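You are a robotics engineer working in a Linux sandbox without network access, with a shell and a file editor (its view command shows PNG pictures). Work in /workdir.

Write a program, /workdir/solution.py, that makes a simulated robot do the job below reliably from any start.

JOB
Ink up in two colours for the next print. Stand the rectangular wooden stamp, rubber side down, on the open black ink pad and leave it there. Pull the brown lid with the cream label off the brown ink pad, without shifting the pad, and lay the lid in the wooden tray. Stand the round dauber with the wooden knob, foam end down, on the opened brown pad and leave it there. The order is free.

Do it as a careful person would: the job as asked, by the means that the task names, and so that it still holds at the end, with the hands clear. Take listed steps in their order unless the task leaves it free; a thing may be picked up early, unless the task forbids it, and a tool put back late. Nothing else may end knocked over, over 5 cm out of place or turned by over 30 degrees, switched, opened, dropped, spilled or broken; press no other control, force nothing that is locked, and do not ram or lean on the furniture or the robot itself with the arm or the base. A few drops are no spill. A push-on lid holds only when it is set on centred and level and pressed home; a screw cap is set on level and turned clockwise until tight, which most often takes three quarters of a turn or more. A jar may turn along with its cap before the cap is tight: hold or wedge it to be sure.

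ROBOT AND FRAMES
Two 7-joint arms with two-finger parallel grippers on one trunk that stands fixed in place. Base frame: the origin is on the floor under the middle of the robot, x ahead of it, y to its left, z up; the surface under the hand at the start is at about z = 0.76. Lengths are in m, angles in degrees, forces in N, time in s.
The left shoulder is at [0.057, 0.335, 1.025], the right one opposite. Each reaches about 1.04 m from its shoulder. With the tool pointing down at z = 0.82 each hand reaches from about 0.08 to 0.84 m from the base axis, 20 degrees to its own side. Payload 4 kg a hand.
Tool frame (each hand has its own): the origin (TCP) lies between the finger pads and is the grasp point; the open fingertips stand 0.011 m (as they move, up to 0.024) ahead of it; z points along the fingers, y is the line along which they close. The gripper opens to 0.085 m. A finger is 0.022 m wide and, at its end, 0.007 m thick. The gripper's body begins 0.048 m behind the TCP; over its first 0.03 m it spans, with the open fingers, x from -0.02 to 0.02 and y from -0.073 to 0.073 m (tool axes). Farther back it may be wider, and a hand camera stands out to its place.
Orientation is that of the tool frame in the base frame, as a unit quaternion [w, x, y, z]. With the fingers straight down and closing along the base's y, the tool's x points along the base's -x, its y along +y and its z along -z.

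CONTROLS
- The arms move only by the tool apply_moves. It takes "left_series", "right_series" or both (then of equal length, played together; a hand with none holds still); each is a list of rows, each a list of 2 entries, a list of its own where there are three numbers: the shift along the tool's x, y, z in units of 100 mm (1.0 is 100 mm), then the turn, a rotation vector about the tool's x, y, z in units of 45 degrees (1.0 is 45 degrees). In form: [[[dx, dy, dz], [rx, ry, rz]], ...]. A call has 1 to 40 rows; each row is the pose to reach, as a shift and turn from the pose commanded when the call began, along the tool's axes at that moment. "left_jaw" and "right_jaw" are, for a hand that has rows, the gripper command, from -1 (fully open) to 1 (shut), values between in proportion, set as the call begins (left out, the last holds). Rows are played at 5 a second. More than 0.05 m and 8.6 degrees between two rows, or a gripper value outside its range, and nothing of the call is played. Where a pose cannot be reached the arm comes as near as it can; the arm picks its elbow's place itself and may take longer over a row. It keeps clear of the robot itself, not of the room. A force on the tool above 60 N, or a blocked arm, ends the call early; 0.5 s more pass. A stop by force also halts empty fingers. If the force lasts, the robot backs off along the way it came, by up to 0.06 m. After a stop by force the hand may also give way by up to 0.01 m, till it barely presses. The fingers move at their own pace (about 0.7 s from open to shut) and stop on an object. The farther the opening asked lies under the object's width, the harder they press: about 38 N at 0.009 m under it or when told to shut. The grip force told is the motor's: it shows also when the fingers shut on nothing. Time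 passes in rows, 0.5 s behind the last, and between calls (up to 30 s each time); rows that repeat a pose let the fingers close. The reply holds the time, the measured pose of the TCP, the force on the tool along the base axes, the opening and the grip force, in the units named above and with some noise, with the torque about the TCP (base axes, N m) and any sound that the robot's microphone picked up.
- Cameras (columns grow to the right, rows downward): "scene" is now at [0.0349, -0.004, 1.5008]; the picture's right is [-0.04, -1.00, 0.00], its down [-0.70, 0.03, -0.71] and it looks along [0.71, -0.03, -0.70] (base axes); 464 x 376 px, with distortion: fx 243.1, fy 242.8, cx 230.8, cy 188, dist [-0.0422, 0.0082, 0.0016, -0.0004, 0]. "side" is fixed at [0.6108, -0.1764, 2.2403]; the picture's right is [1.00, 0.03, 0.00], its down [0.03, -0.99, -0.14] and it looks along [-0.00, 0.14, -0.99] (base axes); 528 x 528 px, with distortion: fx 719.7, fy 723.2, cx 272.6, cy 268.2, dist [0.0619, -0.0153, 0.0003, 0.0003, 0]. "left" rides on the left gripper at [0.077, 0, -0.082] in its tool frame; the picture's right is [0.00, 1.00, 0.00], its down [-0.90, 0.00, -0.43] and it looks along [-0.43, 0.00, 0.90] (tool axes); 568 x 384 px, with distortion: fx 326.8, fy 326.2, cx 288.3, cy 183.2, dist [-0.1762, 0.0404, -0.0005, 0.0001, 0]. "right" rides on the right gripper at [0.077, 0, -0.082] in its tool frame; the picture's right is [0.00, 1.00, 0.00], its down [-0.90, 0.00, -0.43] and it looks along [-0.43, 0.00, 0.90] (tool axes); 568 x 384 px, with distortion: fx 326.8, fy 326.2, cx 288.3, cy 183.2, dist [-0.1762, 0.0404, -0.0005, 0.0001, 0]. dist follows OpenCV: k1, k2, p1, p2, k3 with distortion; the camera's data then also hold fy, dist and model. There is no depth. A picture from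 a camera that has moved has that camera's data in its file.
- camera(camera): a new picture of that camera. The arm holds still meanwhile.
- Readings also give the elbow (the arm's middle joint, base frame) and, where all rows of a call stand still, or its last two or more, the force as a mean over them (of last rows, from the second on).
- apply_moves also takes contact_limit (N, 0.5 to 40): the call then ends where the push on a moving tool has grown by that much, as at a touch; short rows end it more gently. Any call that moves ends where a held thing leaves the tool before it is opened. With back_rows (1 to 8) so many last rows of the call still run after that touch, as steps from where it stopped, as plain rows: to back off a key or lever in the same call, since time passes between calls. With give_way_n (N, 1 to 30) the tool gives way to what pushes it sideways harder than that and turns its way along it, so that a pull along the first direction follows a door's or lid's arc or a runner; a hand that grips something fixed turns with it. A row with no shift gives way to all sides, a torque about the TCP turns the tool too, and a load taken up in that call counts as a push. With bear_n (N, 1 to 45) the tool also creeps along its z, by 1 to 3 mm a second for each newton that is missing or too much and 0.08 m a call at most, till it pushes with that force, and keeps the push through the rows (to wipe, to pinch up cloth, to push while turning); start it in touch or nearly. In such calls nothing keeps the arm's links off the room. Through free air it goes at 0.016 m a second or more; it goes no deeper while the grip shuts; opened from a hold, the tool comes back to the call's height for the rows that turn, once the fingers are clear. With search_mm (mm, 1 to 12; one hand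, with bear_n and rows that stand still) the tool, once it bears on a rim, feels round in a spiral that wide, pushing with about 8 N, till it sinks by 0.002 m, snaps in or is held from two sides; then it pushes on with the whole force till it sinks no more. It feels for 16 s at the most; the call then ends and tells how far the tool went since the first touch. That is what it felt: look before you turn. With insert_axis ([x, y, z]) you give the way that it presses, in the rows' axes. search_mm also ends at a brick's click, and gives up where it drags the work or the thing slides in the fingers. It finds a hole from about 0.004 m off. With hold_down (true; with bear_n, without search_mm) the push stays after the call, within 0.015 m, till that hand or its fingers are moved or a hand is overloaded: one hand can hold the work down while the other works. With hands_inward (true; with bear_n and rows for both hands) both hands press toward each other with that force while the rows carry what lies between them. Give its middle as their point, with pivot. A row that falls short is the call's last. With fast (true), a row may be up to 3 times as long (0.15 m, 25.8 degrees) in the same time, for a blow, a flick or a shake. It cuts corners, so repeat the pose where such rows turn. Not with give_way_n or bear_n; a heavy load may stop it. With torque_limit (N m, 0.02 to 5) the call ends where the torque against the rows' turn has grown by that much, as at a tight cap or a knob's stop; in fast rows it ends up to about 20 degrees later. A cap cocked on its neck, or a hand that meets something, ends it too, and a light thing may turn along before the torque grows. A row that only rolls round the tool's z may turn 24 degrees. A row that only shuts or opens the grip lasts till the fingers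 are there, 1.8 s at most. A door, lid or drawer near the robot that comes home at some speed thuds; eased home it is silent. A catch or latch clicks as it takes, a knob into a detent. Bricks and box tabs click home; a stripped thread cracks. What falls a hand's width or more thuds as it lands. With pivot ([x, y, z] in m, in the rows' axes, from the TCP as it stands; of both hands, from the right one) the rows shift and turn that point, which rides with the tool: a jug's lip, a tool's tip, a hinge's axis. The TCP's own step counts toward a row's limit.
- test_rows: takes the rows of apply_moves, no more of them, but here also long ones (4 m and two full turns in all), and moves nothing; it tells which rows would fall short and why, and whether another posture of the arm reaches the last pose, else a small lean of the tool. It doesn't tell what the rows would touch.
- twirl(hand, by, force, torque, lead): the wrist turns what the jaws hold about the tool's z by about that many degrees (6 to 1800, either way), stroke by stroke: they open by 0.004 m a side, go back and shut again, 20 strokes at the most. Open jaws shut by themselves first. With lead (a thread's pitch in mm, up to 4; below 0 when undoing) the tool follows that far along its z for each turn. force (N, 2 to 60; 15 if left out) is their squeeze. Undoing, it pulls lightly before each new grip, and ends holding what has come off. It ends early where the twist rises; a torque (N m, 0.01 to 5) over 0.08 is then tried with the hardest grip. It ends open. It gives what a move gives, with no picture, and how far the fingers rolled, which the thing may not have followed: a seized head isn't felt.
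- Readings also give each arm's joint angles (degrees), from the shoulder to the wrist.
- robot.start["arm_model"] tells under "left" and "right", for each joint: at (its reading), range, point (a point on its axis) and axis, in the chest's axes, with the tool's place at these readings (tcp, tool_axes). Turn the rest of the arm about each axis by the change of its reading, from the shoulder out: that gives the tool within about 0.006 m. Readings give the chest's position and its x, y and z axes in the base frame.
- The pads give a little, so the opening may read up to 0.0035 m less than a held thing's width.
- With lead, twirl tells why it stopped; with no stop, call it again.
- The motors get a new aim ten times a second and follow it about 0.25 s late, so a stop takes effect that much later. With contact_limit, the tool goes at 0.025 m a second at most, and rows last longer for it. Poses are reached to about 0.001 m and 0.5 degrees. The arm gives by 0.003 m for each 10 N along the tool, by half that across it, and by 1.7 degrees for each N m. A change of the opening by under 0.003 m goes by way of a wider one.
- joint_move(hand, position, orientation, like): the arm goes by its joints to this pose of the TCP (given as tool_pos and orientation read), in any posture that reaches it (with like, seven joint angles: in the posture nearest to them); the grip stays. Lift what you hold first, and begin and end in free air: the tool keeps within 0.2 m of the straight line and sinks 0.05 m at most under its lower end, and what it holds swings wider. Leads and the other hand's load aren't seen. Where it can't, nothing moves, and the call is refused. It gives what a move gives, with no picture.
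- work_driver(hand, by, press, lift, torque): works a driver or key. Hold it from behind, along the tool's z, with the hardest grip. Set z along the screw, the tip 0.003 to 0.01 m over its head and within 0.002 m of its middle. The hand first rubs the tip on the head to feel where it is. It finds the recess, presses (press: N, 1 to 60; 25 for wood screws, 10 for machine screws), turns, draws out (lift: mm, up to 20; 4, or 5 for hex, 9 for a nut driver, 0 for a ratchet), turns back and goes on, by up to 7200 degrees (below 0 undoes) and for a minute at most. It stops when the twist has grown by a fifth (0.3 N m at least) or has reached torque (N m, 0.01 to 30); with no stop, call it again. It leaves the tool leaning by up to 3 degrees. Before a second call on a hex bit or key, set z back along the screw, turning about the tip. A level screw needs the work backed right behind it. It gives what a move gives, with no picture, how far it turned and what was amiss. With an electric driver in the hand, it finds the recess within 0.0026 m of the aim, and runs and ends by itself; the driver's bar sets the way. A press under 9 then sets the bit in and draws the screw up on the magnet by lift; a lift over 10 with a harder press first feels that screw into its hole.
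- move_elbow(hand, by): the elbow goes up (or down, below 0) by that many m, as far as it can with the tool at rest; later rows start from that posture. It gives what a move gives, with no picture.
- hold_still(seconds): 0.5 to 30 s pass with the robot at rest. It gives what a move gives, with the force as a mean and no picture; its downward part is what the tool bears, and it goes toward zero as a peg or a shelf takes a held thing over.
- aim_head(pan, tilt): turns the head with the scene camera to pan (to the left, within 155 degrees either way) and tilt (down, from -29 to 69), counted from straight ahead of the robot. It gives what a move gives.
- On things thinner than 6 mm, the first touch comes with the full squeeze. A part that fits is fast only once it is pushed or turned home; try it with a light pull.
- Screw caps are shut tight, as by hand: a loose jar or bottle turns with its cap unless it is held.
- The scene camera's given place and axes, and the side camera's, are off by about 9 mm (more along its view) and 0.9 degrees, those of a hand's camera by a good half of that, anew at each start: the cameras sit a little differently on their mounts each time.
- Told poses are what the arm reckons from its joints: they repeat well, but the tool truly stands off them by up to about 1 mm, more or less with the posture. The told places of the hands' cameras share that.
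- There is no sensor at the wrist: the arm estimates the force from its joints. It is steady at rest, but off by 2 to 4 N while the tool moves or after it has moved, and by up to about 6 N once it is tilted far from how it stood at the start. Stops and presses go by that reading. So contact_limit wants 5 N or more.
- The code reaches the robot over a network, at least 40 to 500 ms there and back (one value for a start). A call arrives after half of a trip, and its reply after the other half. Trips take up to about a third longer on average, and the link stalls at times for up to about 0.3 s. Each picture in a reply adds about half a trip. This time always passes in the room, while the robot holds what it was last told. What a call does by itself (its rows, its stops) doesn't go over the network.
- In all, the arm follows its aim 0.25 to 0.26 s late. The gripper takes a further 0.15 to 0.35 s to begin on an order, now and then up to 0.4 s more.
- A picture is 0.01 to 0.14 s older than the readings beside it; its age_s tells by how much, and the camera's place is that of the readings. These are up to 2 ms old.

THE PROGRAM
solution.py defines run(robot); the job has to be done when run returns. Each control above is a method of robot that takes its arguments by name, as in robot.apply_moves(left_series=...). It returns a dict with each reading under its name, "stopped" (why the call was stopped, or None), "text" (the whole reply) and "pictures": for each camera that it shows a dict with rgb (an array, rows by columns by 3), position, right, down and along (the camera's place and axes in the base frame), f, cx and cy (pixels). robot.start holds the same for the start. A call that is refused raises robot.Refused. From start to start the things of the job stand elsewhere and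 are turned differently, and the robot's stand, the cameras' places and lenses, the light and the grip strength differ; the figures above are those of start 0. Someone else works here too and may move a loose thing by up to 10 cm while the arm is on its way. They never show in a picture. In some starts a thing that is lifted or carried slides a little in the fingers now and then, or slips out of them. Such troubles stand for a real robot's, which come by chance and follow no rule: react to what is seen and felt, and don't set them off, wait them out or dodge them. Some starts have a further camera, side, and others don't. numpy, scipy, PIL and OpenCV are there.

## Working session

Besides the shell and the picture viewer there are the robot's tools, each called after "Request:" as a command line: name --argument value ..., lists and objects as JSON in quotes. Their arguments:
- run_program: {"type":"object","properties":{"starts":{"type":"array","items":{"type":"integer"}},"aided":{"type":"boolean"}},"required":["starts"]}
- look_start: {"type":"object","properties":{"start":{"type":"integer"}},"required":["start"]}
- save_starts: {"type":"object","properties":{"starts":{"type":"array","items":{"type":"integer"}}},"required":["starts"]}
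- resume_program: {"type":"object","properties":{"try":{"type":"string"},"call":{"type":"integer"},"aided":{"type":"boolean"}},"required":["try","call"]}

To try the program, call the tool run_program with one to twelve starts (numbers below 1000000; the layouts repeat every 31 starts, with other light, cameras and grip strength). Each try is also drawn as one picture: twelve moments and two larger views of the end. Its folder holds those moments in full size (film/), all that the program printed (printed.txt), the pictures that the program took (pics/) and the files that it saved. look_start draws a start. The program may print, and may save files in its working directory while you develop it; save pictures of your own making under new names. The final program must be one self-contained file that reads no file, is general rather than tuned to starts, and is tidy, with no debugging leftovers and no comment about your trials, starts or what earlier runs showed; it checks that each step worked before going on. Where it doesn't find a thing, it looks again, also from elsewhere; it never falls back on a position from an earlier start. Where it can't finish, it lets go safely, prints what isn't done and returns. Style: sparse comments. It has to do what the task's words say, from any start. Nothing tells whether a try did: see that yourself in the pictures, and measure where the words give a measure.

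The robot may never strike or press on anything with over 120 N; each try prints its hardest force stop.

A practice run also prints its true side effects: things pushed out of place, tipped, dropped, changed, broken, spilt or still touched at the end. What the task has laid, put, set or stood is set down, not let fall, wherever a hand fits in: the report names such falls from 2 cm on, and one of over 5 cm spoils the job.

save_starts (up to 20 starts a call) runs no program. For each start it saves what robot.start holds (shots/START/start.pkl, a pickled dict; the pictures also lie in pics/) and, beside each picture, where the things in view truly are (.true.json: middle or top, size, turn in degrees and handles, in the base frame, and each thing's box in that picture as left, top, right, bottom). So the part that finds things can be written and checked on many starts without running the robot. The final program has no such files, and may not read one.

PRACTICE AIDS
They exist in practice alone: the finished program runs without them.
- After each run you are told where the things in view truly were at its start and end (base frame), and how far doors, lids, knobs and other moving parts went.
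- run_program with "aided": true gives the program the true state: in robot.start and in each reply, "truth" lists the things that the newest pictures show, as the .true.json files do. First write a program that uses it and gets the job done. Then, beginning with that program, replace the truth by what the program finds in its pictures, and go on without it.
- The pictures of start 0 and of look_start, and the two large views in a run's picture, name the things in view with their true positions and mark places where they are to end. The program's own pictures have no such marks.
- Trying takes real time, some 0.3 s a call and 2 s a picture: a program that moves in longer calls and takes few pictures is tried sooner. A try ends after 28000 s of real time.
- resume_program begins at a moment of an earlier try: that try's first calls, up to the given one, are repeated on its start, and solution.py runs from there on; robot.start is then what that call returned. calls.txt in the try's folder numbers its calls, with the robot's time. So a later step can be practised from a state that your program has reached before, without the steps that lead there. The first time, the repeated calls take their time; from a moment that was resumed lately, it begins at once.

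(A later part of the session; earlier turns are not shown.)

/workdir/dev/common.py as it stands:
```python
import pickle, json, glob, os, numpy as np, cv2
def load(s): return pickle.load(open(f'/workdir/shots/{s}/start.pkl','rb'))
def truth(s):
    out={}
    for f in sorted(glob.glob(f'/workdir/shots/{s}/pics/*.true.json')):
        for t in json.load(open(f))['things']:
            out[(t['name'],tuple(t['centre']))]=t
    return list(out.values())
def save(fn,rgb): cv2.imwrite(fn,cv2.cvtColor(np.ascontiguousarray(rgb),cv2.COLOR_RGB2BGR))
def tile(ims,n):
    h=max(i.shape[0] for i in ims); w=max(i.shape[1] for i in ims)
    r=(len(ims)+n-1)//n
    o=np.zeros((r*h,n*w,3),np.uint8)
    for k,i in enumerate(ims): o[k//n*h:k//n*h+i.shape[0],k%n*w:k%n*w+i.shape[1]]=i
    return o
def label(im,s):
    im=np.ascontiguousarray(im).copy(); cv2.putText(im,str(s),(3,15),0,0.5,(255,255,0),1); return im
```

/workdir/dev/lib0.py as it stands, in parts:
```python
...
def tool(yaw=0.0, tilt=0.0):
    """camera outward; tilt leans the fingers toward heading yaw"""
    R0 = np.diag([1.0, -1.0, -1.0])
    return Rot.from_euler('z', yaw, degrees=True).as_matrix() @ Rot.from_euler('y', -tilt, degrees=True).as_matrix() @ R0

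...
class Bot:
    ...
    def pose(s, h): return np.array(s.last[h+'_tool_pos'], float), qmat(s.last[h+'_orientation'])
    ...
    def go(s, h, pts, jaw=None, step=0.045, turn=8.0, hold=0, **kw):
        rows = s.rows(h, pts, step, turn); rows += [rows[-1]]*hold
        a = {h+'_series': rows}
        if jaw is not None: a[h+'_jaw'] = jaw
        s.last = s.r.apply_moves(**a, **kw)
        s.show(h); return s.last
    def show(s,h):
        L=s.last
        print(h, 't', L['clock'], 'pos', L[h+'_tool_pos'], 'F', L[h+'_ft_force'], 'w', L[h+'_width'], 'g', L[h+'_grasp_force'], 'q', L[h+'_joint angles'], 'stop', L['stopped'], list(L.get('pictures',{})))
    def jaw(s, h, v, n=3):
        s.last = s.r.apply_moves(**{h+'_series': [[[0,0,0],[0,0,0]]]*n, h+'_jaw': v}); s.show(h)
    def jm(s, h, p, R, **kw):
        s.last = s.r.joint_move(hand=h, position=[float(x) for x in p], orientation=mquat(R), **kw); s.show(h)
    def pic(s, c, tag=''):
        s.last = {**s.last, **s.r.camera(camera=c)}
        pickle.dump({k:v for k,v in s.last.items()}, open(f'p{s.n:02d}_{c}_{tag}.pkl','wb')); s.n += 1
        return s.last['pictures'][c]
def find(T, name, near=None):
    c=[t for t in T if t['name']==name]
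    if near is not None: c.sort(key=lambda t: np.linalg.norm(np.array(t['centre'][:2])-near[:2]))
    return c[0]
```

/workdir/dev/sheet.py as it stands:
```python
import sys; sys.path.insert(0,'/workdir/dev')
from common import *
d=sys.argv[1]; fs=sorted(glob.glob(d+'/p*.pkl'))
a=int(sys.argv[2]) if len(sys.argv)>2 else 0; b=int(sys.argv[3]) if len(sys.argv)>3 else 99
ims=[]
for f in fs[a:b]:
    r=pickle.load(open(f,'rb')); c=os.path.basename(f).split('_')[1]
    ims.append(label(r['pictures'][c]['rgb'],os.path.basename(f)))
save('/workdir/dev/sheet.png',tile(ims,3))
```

View /workdir/dev/sheet.png

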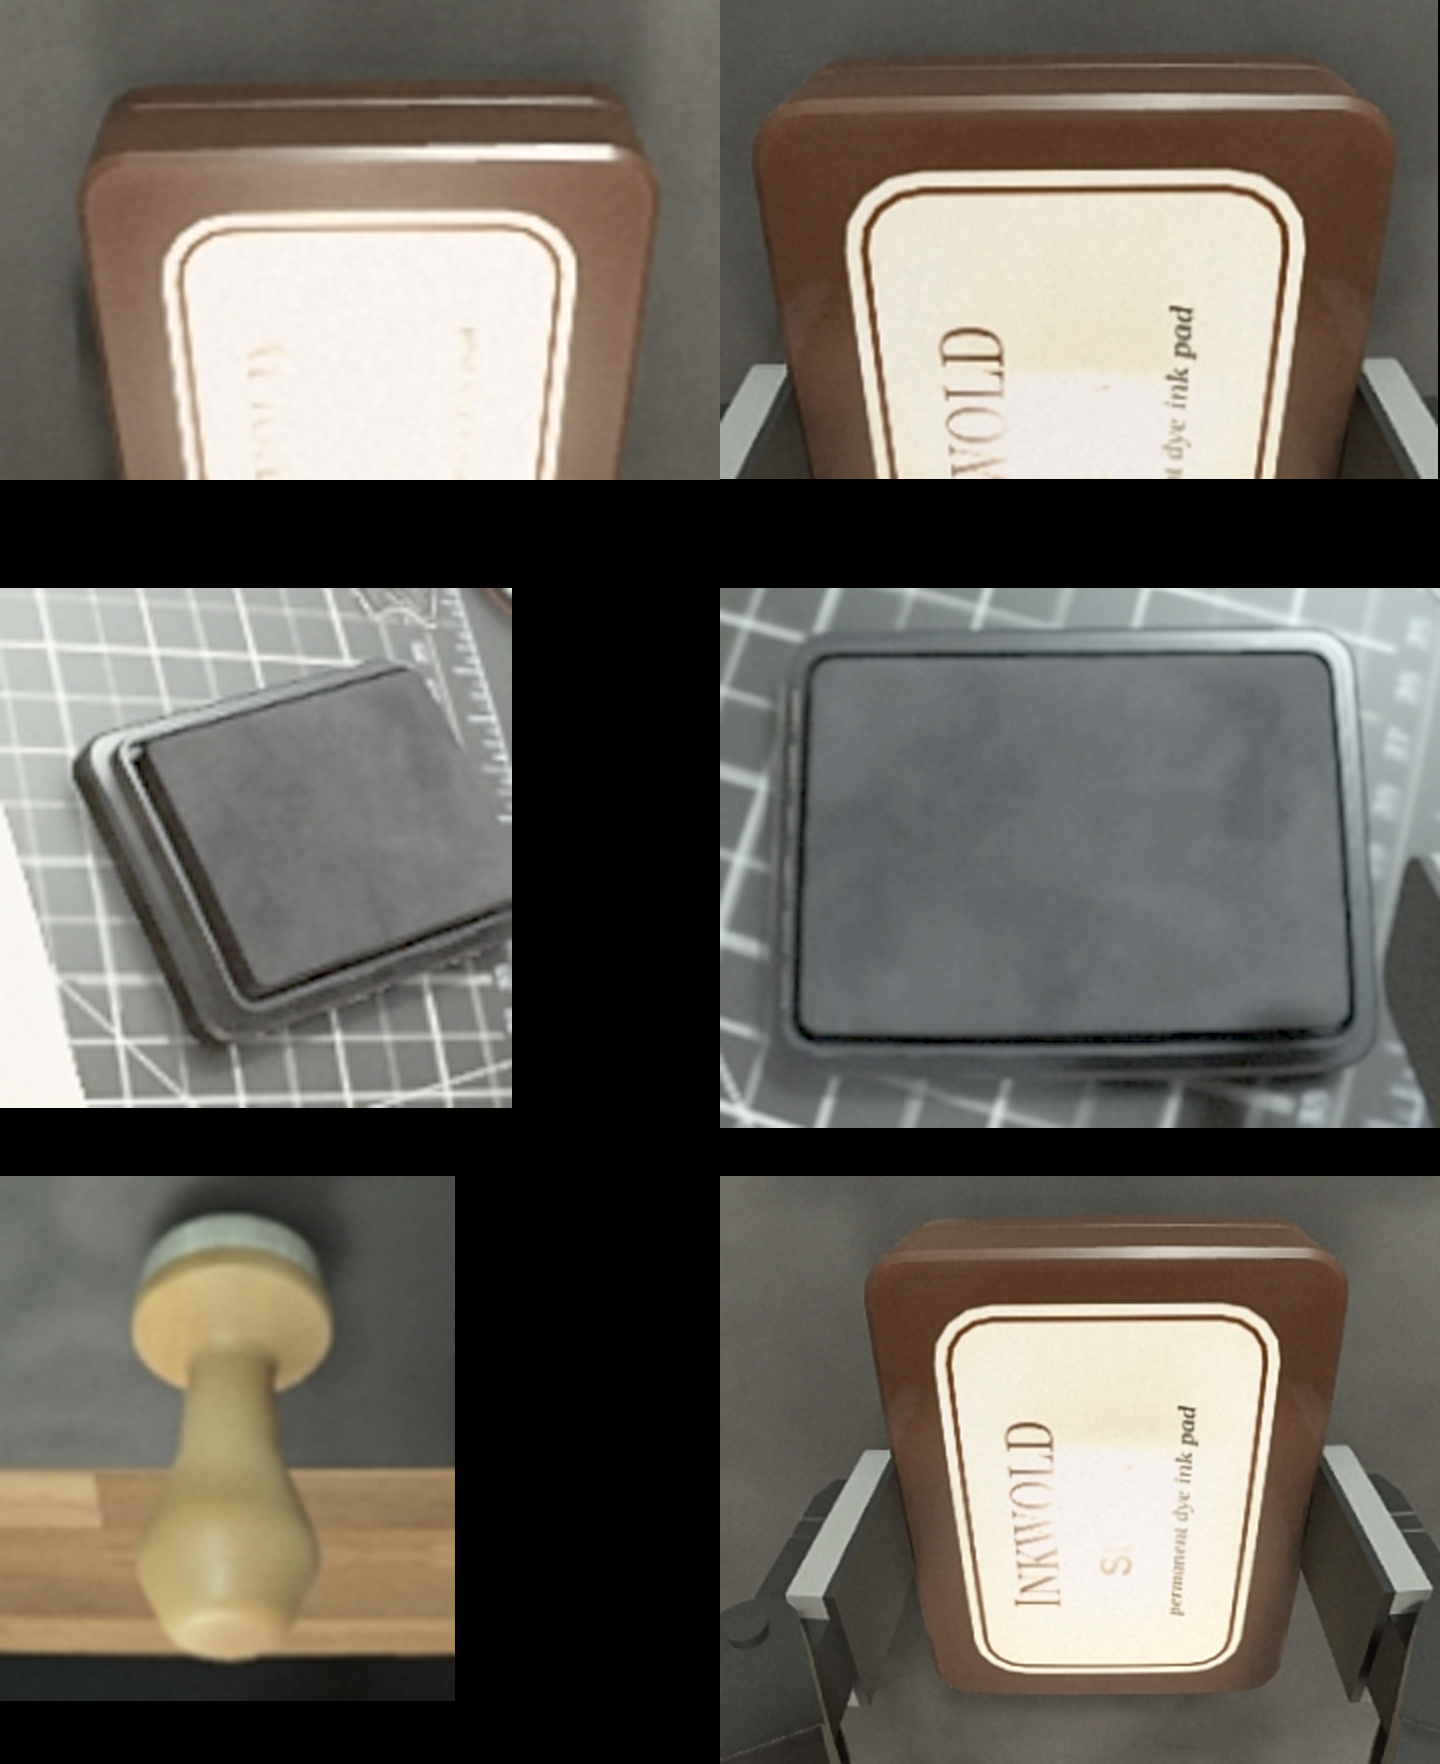

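```bash
cd /workdir; cat > dev/e2.py <<'E'
def jawv(w): return float(np.clip(1-2*w/0.085,-1,1))
def pads(b):
    return [(t['name'][:9],t['centre'],t['yaw'],t['tilt']) for t in b.last['truth'] if 'pad' in t['name'] and t['centre'][0]<0.7]
def run(robot):
    b = Bot(robot)
    T = robot.start['truth']
    pad = np.array(find(T,'sepia ink pad')['centre']); pad[2]=0.76
    b.jm('left',[0.5,0.35,1.0],tool(0,0))
    b.jm('right',[0.45,-0.35,1.0],tool(0,0))
    H=tool(0,60)
    b.go('right',[(pad+[-0.06,0,0.10],H)],jaw=jawv(0.078),hold=1); b.pic('right','hold')
    b.go('right',[(pad+[-0.033,0,0.03],H)],hold=2,step=0.02); b.pic('right','hold')
    b.go('right',[(pad+[-0.033,0,0.01],H)],step=0.002,contact_limit=6); print(b.last['text'])
    b.go('right',[(b.pose('right')[0]+[0,0,0.003],H)],hold=2)
    b.jaw('right',jawv(0.066),5); b.pic('right','held'); print(pads(b))
    b.go('left',[(pad+[0.014,0,0.14],tool(0,0))],jaw=jawv(0.08),hold=1); b.pic('left','lid')
    b.go('left',[(pad+[0.014,0,0.028],tool(0,0))],hold=2,step=0.02); b.pic('left','lid')
    b.jaw('left',1.0,5); b.pic('scene','both'); b.pic('side','both'); print(pads(b))
    for dz in (0.003,0.006,0.009,0.012,0.016,0.02,0.03,0.05):
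        b.go('left',[(pad+[0.014,0,0.028+dz],tool(0,0))],step=0.002,hold=3); b.show('right'); print([l for l in b.last['text'].split('\n') if 'sound' in l or 'hear' in l]); b.pic('right','lift'); print(pads(b))
    b.jaw('right',jawv(0.08),5); b.pic('right','open'); print(pads(b))
E
cat dev/lib0.py dev/e2.py > solution.py
```

```text
(no output)
```

Request:
run_program --starts '[0]' --aided true

```text
start 0: the program ran to its end; ended at 52 s after 35 calls; force stops 0; side effects: sepia pad/cap is still touched; picture: runs/005_start0/film.png
truly, at the start (base frame, m): wooden stamp middle [0.815, 0.183, 0.776], turned -90.0 degrees; black ink pad middle [0.859, -0.009, 0.771], turned -74.0 degrees; sepia ink pad middle [0.59, 0.0, 0.768], turned 0.0 degrees; tray for finished cards middle [0.599, 0.341, 0.772], turned 164.0 degrees; ink dauber middle [0.481, -0.329, 0.795], turned -6.0 degrees; ink pad lid middle [0.59, 0.0, 0.775], turned 0.0 degrees; square acrylic block middle [0.752, -0.021, 0.77], turned -77.0 degrees; long lettering stamp middle [0.752, -0.021, 0.764], turned 103.0 degrees; ink pad lid middle [0.814, -0.128, 0.766], turned -4.0 degrees; white tag middle [0.74, -0.46, 0.76], turned -96.0 degrees
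truly, at the end (base frame, m): wooden stamp middle [0.815, 0.183, 0.776], turned -90.0 degrees; black ink pad middle [0.859, -0.009, 0.771], turned -74.0 degrees; sepia ink pad middle [0.589, 0.0, 0.768], turned 0.0 degrees; tray for finished cards middle [0.599, 0.341, 0.772], turned 164.0 degrees; ink dauber middle [0.481, -0.329, 0.795], turned -6.0 degrees; ink pad lid middle [0.59, 0.001, 0.824], turned 0.0 degrees; square acrylic block middle [0.752, -0.021, 0.77], turned -77.0 degrees; long lettering stamp middle [0.752, -0.021, 0.764], turned 103.0 degrees; ink pad lid middle [0.814, -0.128, 0.766], turned -4.0 degrees; pink ledger card middle [0.815, 0.183, 0.763], turned -82.0 degrees; small monogram stamp middle [0.928, -0.049, 0.764], turned -106.0 degrees; scrap paper sheet middle [0.855, 0.223, 0.763], its own corners [[0.722, 0.369, 0.763], [0.765, 0.046, 0.763], [0.989, 0.076, 0.763], [0.946, 0.399, 0.763]], 100% lying open; grey pear stamp middle [0.94, -0.095, 0.765], turned -90.0 degrees; postcard lettering stamp middle [0.971, 0.004, 0.764], turned -165.0 degrees; grey key stamp middle [0.976, -0.106, 0.764], turned -90.0 degrees; pink label stamp middle [0.997, -0.046, 0.765], turned 147.0 degrees
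591, 0.001, 0.773], 0.0, 0), ('ink pad l', [0.591, 0.001, 0.779], 0.0, 0)]
left t 38.5 pos [0.604, -0.0006, 0.7979] F [0.0, 0.8, -6.8] w 0.0692 g 37.3 q [19.0, 61.9, -30.8, 57.6, 29.2, 67.6, -47.0] stop None []
right t 38.5 pos [0.5575, -0.0005, 0.7831] F [1.2, 1.5, 4.5] w 0.0688 g 9.8 q [91.5, 74.1, 55.2, 115.4, -20.9, -17.5, -57.9] stop None []
['heard: pop']
[('sepia ink', [0.59, 0.0, 0.771], 0.0, 3), ('ink pad l', [0.59, -0.001, 0.784], 0.0, 0)]
left t 40.2 pos [0.6039, -0.0003, 0.7997] F [2.8, 1.1, -7.8] w 0.0692 g 37.3 q [18.6, 61.4, -31.0, 58.5, 29.2, 66.8, -47.0] stop None []
right t 40.2 pos [0.5578, -0.0001, 0.7829] F [1.0, 1.8, 3.1] w 0.0692 g 9.6 q [91.4, 74.0, 55.1, 115.4, -20.8, -17.5, -57.9] stop None []
[]
[('sepia ink', [0.591, 0.0, 0.771], 0.0, 3), ('ink pad l', [0.59, 0.0, 0.786], 0.0, 0)]
left t 42.2 pos [0.6042, 0.0, 0.8036] F [1.5, 1.5, -7.8] w 0.0692 g 37.0 q [18.9, 61.0, -30.7, 58.4, 29.3, 67.1, -47.3] stop None []
right t 42.2 pos [0.5581, 0.0002, 0.7839] F [2.1, 1.9, 4.6] w 0.0688 g 9.4 q [91.5, 74.1, 55.2, 115.4, -20.9, -17.6, -57.9] stop None []
[]
[('sepia ink', [0.591, 0.0, 0.771], 0.0, 3), ('ink pad l', [0.59, 0.0, 0.79], 0.0, 0)]
left t 44.1 pos [0.6035, 0.0001, 0.8107] F [1.9, -0.2, -1.0] w 0.0692 g 37.3 q [18.8, 61.1, -31.2, 56.9, 28.5, 69.2, -46.2] stop None []
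right t 44.1 pos [0.5565, 0.0003, 0.7798] F [2.2, 1.6, 0.2] w 0.0688 g 8.8 q [91.5, 74.3, 54.9, 115.2, -20.8, -17.3, -57.8] stop None []
[]
[('sepia ink', [0.589, 0.0, 0.769], 0.0, 0), ('ink pad l', [0.589, 0.0, 0.797], 0.0, 1)]
left t 46.3 pos [0.6041, 0.0, 0.8179] F [0.4, 0.3, -0.7] w 0.0692 g 37.5 q [18.8, 60.3, -31.1, 57.2, 28.5, 69.2, -46.4] stop None []
right t 46.3 pos [0.5565, 0.0001, 0.7798] F [2.8, 0.6, -0.7] w 0.0688 g 7.6 q [91.4, 74.2, 54.9, 115.2, -20.8, -17.3, -57.8] stop None []
[]
[('sepia ink', [0.59, 0.0, 0.769], 0.0, 0), ('ink pad l', [0.59, 0.0, 0.804], 0.0, 0)]
left t 49.9 pos [0.6037, 0.0004, 0.838] F [0.8, 0.7, -0.6] w 0.0692 g 37.7 q [19.1, 58.7, -31.0, 56.5, 28.1, 71.1, -46.2] stop None []
right t 49.9 pos [0.5566, 0.0002, 0.7798] F [2.8, 0.7, -1.0] w 0.0688 g 8.5 q [91.4, 74.2, 54.9, 115.2, -20.8, -17.3, -57.8] stop None []
[]
[('sepia ink', [0.59, 0.0, 0.769], 0.0, 0), ('ink pad l', [0.59, 0.001, 0.824], 0.0, 0)]
right t 52.0 pos [0.5565, 0.0002, 0.7798] F [2.8, 0.7, -0.7] w 0.0804 g 0.1 q [91.4, 74.2, 54.9, 115.2, -20.8, -17.3, -57.8] stop None []
[('sepia ink', [0.589, 0.0, 0.768], 0.0, 0), ('ink pad l', [0.59, 0.001, 0.824], 0.0, 0)]
```

```bash
cd /workdir; head -62 runs/005_start0/printed.txt | grep -v -E '^(left_|chest|head)' | cut -c1-200; python3 dev/sheet.py runs/005_start0 0 7;  cp dev/sheet.png dev/s1.png; python3 -c "
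import sys; sys.path.insert(0,'dev')
from common import *
def g(n):
    f=glob.glob(f'runs/005_start0/p{n:02d}*.pkl')[0]; c=os.path.basename(f).split('_')[1]; return label(pickle.load(open(f,'rb'))['pictures'][c]['rgb'],n)
save('dev/sheet.png',tile([g(n) for n in (0,2,4,5,6,9,11,14,15)],3))
"
```

```text
left t 7.0 pos [0.5001, 0.3501, 1.0002] F [-1.0, 0.9, -1.3] w 0.0852 g 0.1 q [-29.9, 25.7, -40.5, 88.8, 17.2, 72.1, -13.3] stop None []
right t 14.2 pos [0.4502, -0.3501, 0.9999] F [2.5, -0.3, -0.3] w 0.0852 g 0.0 q [25.4, 15.5, 36.7, 99.9, -10.0, 68.1, 14.1] stop None []
right t 17.1 pos [0.5301, 0.0004, 0.8594] F [1.8, 1.2, -1.6] w 0.0784 g 0.1 q [98.1, 64.4, 61.9, 120.0, -17.0, -11.5, -55.3] stop None []
right t 19.0 pos [0.5575, -0.001, 0.7902] F [1.1, 0.7, -1.7] w 0.0784 g 0.1 q [91.6, 73.0, 55.8, 115.5, -19.8, -16.4, -57.6] stop None []
right t 22.1 pos [0.5569, -0.0004, 0.7765] F [1.4, 1.2, -0.5] w 0.0784 g 0.3 q [91.7, 75.2, 55.1, 115.0, -21.5, -17.2, -58.3] stop stopped in row 11 (right hand): the force on the tool changed by as m
clock: 22.1
right_tool_pos: [0.5569, -0.0004, 0.7765]
right_orientation: [0.0, 0.865, -0.001, 0.501]
right_ft_force: [1.4, 1.2, -0.5]
right_moment: [-0.86, -0.12, -0.11]
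right_width: 0.0784
right_grasp_force: 0.3
right_joint angles: [91.7, 75.2, 55.1, 115.0, -21.5, -17.2, -58.3]
right_elbow: [0.0559, 0.078, 1.1271]
right joints allow a turn about the tool's z of: [240.0, -180.0]
stopped in row 11 (right hand): the force on the tool changed by as much as was asked; the commanded pose now lies on the row's line, as far along as the tool got
right t 23.3 pos [0.5567, -0.0002, 0.7793] F [2.0, 1.7, -2.8] w 0.0784 g 0.0 q [91.7, 74.8, 55.2, 115.1, -21.3, -17.1, -58.1] stop None []
right t 25.4 pos [0.5568, -0.0002, 0.7792] F [1.9, 1.7, -2.1] w 0.0688 g 9.4 q [91.3, 74.1, 54.9, 115.0, -20.8, -16.9, -57.9] stop None []
[('sepia ink', [0.59, 0.0, 0.769], 0.0, 0), ('ink pad l', [0.59, 0.0, 0.775], 0.0, 0)]
left t 28.2 pos [0.6036, -0.0, 0.8993] F [1.5, 0.3, 0.2] w 0.0804 g 0.0 q [19.4, 55.7, -32.4, 51.0, 26.7, 79.4, -44.7] stop None []
left t 30.5 pos [0.6042, -0.0001, 0.7881] F [-0.7, 2.7, -0.1] w 0.0804 g 0.2 q [18.8, 62.3, -30.8, 58.9, 29.9, 65.7, -47.3] stop None []
left t 32.7 pos [0.6042, -0.0004, 0.7885] F [-0.9, 2.9, -0.6] w 0.0692 g 37.6 q [18.8, 62.2, -30.8, 58.9, 29.9, 65.7, -47.3] stop None []
[('sepia ink', [0.59, 0.0, 0.769], 0.0, 0), ('ink pad l', [0.59, 0.0, 0.775], 0.0, 0)]
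left t 34.6 pos [0.6042, 0.0003, 0.7896] F [2.3, -1.3, -3.1] w 0.0692 g 38.0 q [18.9, 62.1, -30.7, 58.7, 29.8, 65.9, -47.5] stop None []
right t 34.6 pos [0.5569, 0.0003, 0.7805] F [0.4, 2.4, 0.7] w 0.0688 g 9.2 q [91.3, 74.1, 54.9, 115.3, -20.8, -17.5, -57.9] stop None []
[]
[('sepia ink', [0.59, 0.001, 0.77], 0.0, 0), ('ink pad l', [0.59, 0.0, 0.776], 0.0, 0)]
left t 36.5 pos [0.6046, 0.0005, 0.7928] F [2.8, -0.2, -7.5] w 0.0692 g 37.0 q [18.9, 61.9, -30.6, 58.6, 29.7, 66.2, -47.5] stop None []
right t 36.5 pos [0.5572, 0.0005, 0.7835] F [-0.1, 2.6, 3.1] w 0.0688 g 9.2 q [91.5, 73.9, 55.1, 115.4, -20.8, -17.6, -57.8] stop None []
[]
[('sepia ink', [0.591, 0.001, 0.773], 0.0, 0), ('ink pad l', [0.591, 0.001, 0.779], 0.0, 0)]
left t 38.5 pos [0.604, -0.0006, 0.7979] F [0.0, 0.8, -6.8] w 0.0692 g 37.3 q [19.0, 61.9, -30.8, 57.6, 29.2, 67.6, -47.0] stop None []
right t 38.5 pos [0.5575, -0.0005, 0.7831] F [1.2, 1.5, 4.5] w 0.0688 g 9.8 q [91.5, 74.1, 55.2, 115.4, -20.9, -17.5, -57.9] stop None []
['heard: pop']
[('sepia ink', [0.59, 0.0, 0.771], 0.0, 3), ('ink pad l', [0.59, -0.001, 0.784], 0.0, 0)]
left t 40.2 pos [0.6039, -0.0003, 0.7997] F [2.8, 1.1, -7.8] w 0.0692 g 37.3 q [18.6, 61.4, -31.0, 58.5, 29.2, 66.8, -47.0] stop None []
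right t 40.2 pos [0.5578, -0.0001, 0.7829] F [1.0, 1.8, 3.1] w 0.0692 g 9.6 q [91.4, 74.0, 55.1, 115.4, -20.8, -17.5, -57.9] stop None []
[]
[('sepia ink', [0.591, 0.0, 0.771], 0.0, 3), ('ink pad l', [0.59, 0.0, 0.786], 0.0, 0)]
left t 42.2 pos [0.6042, 0.0, 0.8036] F [1.5, 1.5, -7.8] w 0.0692 g 37.0 q [18.9, 61.0, -30.7, 58.4, 29.3, 67.1, -47.3] stop None []
right t 42.2 pos [0.5581, 0.0002, 0.7839] F [2.1, 1.9, 4.6] w 0.0688 g 9.4 q [91.5, 74.1, 55.2, 115.4, -20.9, -17.6, -57.9] stop None []
[]
[('sepia ink', [0.591, 0.0, 0.771], 0.0, 3), ('ink pad l', [0.59, 0.0, 0.79], 0.0, 0)]
left t 44.1 pos [0.6035, 0.0001, 0.8107] F [1.9, -0.2, -1.0] w 0.0692 g 37.3 q [18.8, 61.1, -31.2, 56.9, 28.5, 69.2, -46.2] stop None []
right t 44.1 pos [0.5565, 0.0003, 0.7798] F [2.2, 1.6, 0.2] w 0.0688 g 8.8 q [91.5, 74.3, 54.9, 115.2, -20.8, -17.3, -57.8] stop None []
[]
[('sepia ink', [0.589, 0.0, 0.769], 0.0, 0), ('ink pad l', [0.589, 0.0, 0.797], 0.0, 1)]
left t 46.3 pos [0.6041, 0.0, 0.8179] F [0.4, 0.3, -0.7] w 0.0692 g 37.5 q [18.8, 60.3, -31.1, 57.2, 28.5, 69.2, -46.4] stop None []
right t 46.3 pos [0.5565, 0.0001, 0.7798] F [2.8, 0.6, -0.7] w 0.0688 g 7.6 q [91.4, 74.2, 54.9, 115.2, -20.8, -17.3, -57.8] stop None []
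[]
[('sepia ink', [0.59, 0.0, 0.769], 0.0, 0), ('ink pad l', [0.59, 0.0, 0.804], 0.0, 0)]
```

View /workdir/dev/sheet.png

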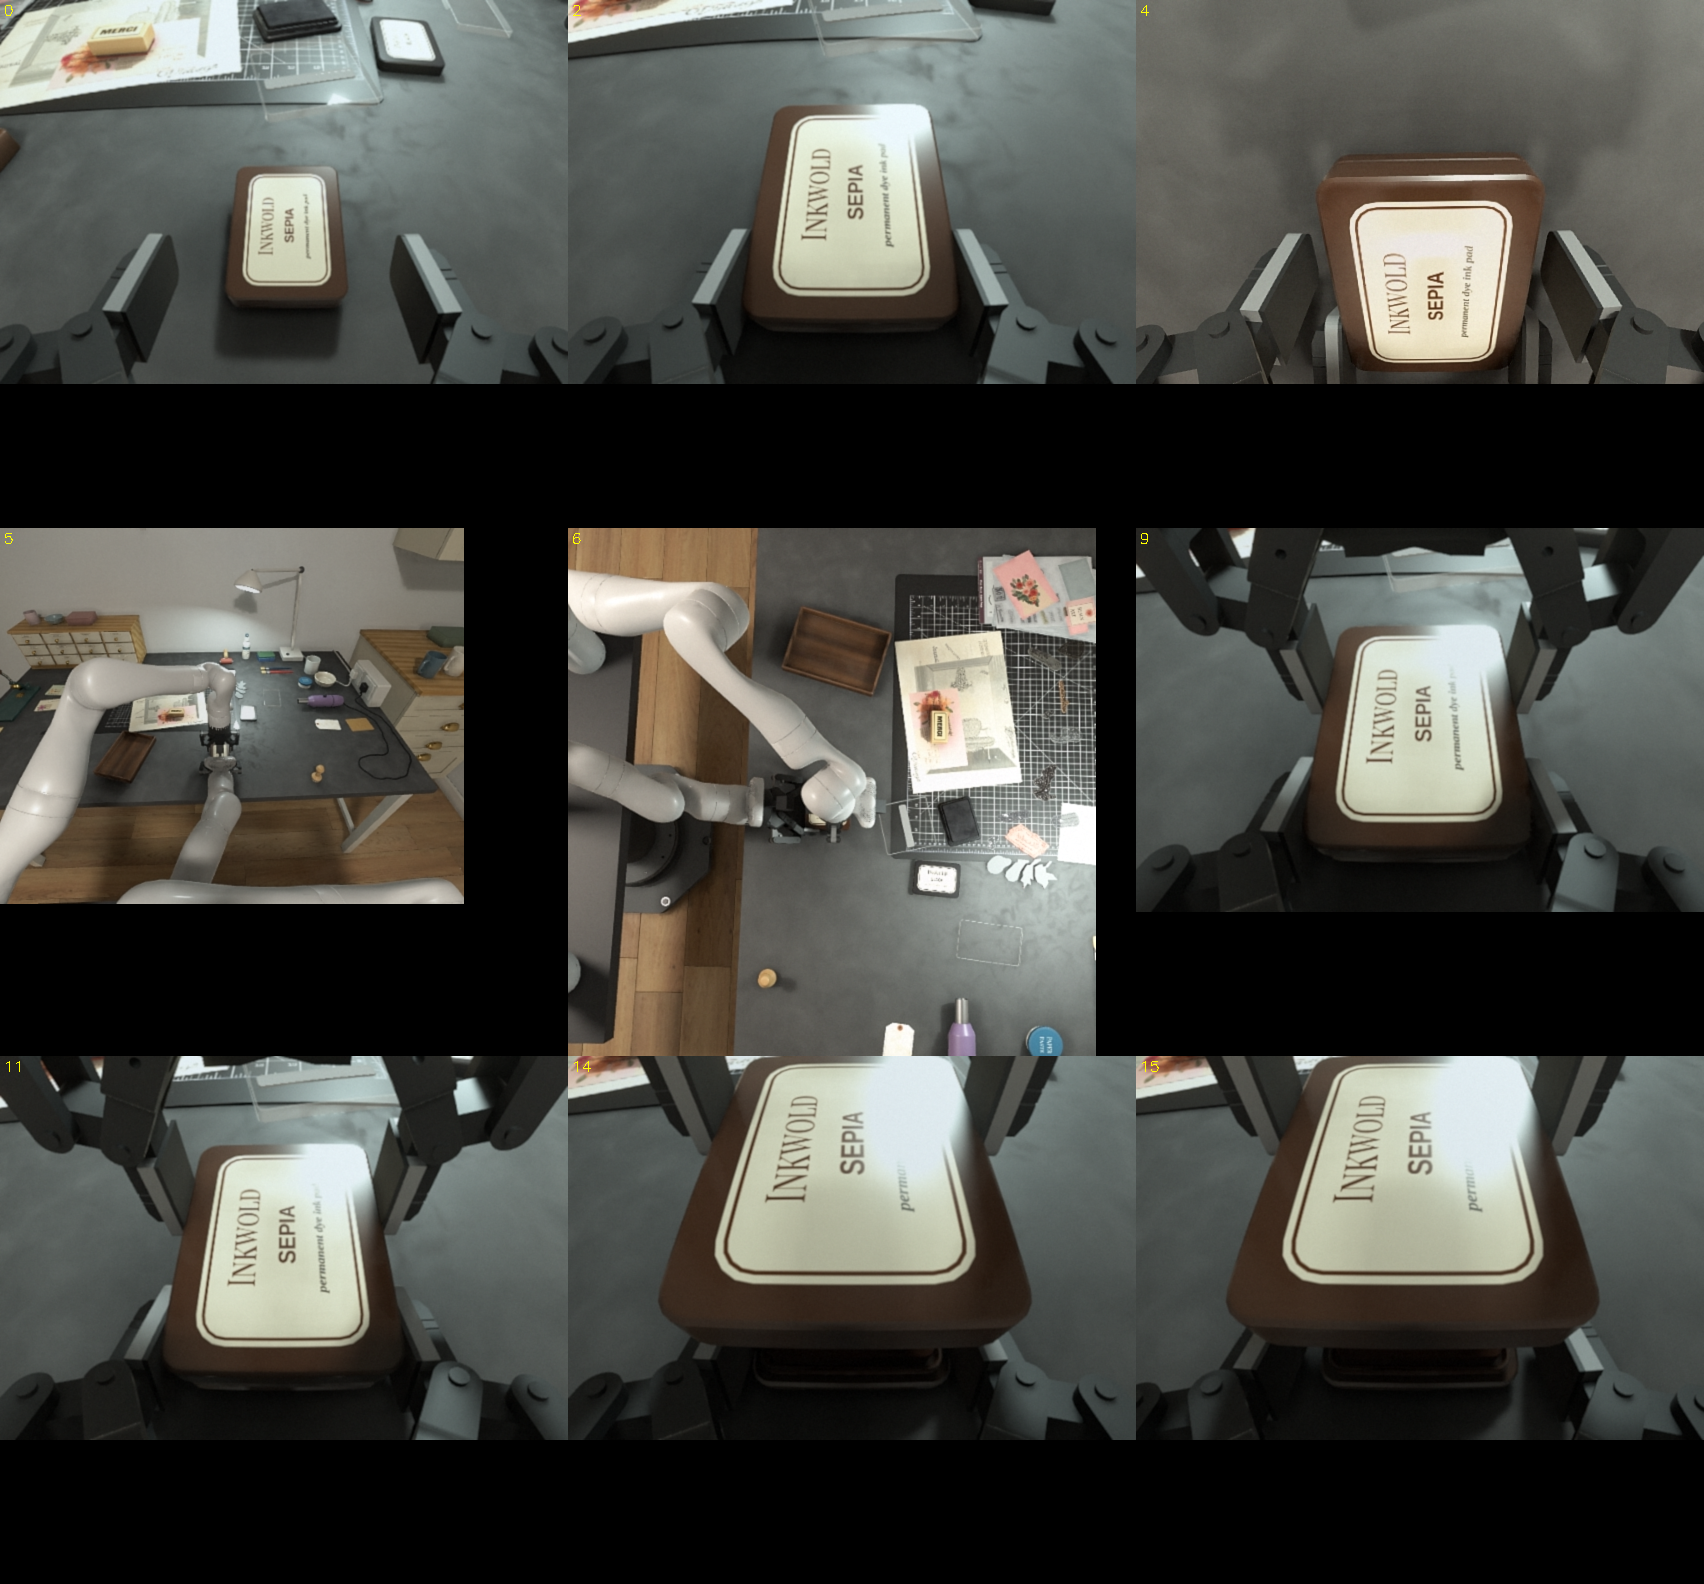

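```bash
cd /workdir/dev; python3 -c "
from common import *
for s in range(0,40):
    d=load(s); p=d['pictures']
    if s<22 or s in(26,29,30): print(s,np.round(d['left_joint angles']).astype(int).tolist(),np.round(d['right_joint angles']).astype(int).tolist(),d['right_elbow'], p['left']['f'],p['left']['rgb'].shape[:2],p['left']['dist'][0],p['right']['f'],np.round(p['left']['position']-d['left_tool_pos'],3))
ims=[]
for s in range(1,13): ims.append(label(cv2.resize(load(s)['pictures']['right']['rgb'],(426,288)),s))
save('sheet.png',tile(ims,4))
"
```

```text
0 [-31, 5, 11, 97, -1, 78, -138] [-14, 31, -50, 84, 24, 76, 143] [0.2652, -0.39, 1.3869] 326.8 (384, 568) -0.1762 326.8 [-0.077 -0.     0.081]
1 [-13, 31, -48, 84, 24, 75, 143] [-29, 32, -70, 79, 29, 89, 142] [0.244, -0.4421, 1.386] 326.8 (384, 568) -0.1762 326.8 [-0.077  0.     0.081]
2 [-10, 30, -42, 85, 20, 74, 146] [-23, 32, -63, 80, 28, 85, 141] [0.256, -0.4239, 1.385] 326.8 (384, 568) -0.1762 326.8 [-0.077 -0.     0.081]
3 [-23, 24, 19, 82, -8, 75, -137] [-39, 39, -68, 83, 36, 82, 150] [0.2583, -0.502, 1.354] 326.8 (384, 568) -0.1762 326.8 [-0.077  0.     0.081]
4 [-16, 32, -52, 85, 26, 75, 142] [-20, 30, -56, 81, 25, 82, 144] [0.249, -0.408, 1.3919] 326.8 (384, 568) -0.1762 326.8 [-0.077  0.     0.081]
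5 [-3, 12, -30, 90, 6, 80, 152] [-35, 34, -77, 84, 33, 88, 139] [0.242, -0.471, 1.377] 326.8 (384, 568) -0.1762 326.8 [-0.077  0.     0.081]
6 [-4, 28, -36, 78, 16, 79, 149] [24, 44, 65, 77, -40, 82, -141] [0.3361, -0.2199, 1.3219] 326.8 (384, 568) -0.1762 326.8 [-0.077  0.     0.081]
7 [-32, 5, 8, 97, -1, 78, -140] [-25, 32, -60, 89, 28, 76, 141] [0.256, -0.4287, 1.3841] 326.8 (384, 568) -0.1762 326.8 [-0.077 -0.     0.081]
8 [-13, 28, -47, 80, 20, 81, 146] [-37, 37, -80, 88, 37, 85, 136] [0.2519, -0.4891, 1.364] 326.8 (384, 568) -0.1762 326.8 [-0.077  0.     0.081]
9 [-42, 6, 2, 97, 0, 77, -136] [-15, 31, -49, 86, 24, 74, 143] [0.2661, -0.3923, 1.3871] 326.8 (384, 568) -0.1762 326.8 [-0.077 -0.     0.081]
10 [-37, 25, 8, 84, -3, 72, -135] [-28, 27, -55, 93, 23, 72, 150] [0.2179, -0.425, 1.403] 326.8 (384, 568) -0.1762 326.8 [-0.077 -0.     0.081]
11 [-23, 40, -64, 80, 35, 82, 140] [-25, 40, -56, 78, 33, 79, 148] [0.299, -0.4499, 1.3501] 326.8 (384, 568) -0.1762 326.8 [-0.077 -0.     0.081]
12 [-34, 26, 10, 86, -5, 69, -135] [-28, 27, -54, 93, 23, 72, 149] [0.2212, -0.423, 1.402] 326.8 (384, 568) -0.1762 326.8 [-0.077 -0.     0.081]
13 [-37, 5, 6, 96, 0, 79, -137] [-22, 28, -52, 90, 23, 72, 147] [0.237, -0.411, 1.3979] 326.8 (384, 568) -0.1762 326.8 [-0.077  0.     0.081]
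14 [-8, 25, -34, 83, 14, 76, 153] [-32, 34, -74, 84, 33, 86, 139] [0.2501, -0.4589, 1.3779] 326.8 (384, 568) -0.1762 326.8 [-0.077  0.     0.081]
15 [-33, 25, 11, 85, -5, 70, -135] [-28, 40, -60, 79, 34, 80, 149] [0.2899, -0.4632, 1.3509] 326.8 (384, 568) -0.1762 326.8 [-0.077  0.     0.081]
16 [-6, 27, -38, 76, 17, 82, 148] [-26, 32, -66, 83, 29, 83, 141] [0.251, -0.435, 1.385] 326.8 (384, 568) -0.1762 326.8 [-0.077  0.     0.081]
17 [-31, 26, 16, 88, -8, 67, -132] [-28, 31, -65, 83, 28, 84, 143] [0.2411, -0.4361, 1.39] 326.8 (384, 568) -0.1762 326.8 [-0.076 -0.     0.081]
18 [5, 34, -35, 71, 19, 81, 141] [-40, 33, -80, 85, 32, 89, 142] [0.2229, -0.482, 1.382] 326.8 (384, 568) -0.1762 326.8 [-0.077  0.     0.081]
19 [-32, 25, -59, 88, 22, 79, 151] [-13, 32, -51, 81, 24, 79, 142] [0.269, -0.3871, 1.386] 326.8 (384, 568) -0.1762 326.8 [-0.077 -0.     0.081]
20 [-1, 33, -41, 73, 21, 81, 141] [-33, 32, -60, 86, 28, 78, 150] [0.2399, -0.456, 1.384] 326.8 (384, 568) -0.1762 326.8 [-0.077 -0.     0.081]
21 [-4, 28, -35, 82, 16, 74, 148] [-28, 26, -55, 91, 22, 74, 149] [0.2179, -0.4221, 1.404] 326.8 (384, 568) -0.1762 326.8 [-0.077  0.     0.081]
26 [-13, 25, -42, 81, 17, 80, 151] [-33, 42, -64, 84, 38, 78, 147] [0.2881, -0.487, 1.3409] 326.8 (384, 568) -0.1762 326.8 [-0.077  0.     0.081]
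29 [-35, 50, -77, 83, 48, 84, 138] [-12, 17, -47, 88, 12, 80, 145] [0.175, -0.362, 1.4281] 326.8 (384, 568) -0.1762 326.8 [-0.077  0.     0.081]
30 [-7, 14, -37, 88, 9, 80, 149] [-32, 40, -61, 83, 35, 78, 150] [0.2792, -0.478, 1.3529] 326.8 (384, 568) -0.1762 326.8 [-0.077  0.     0.081]
```

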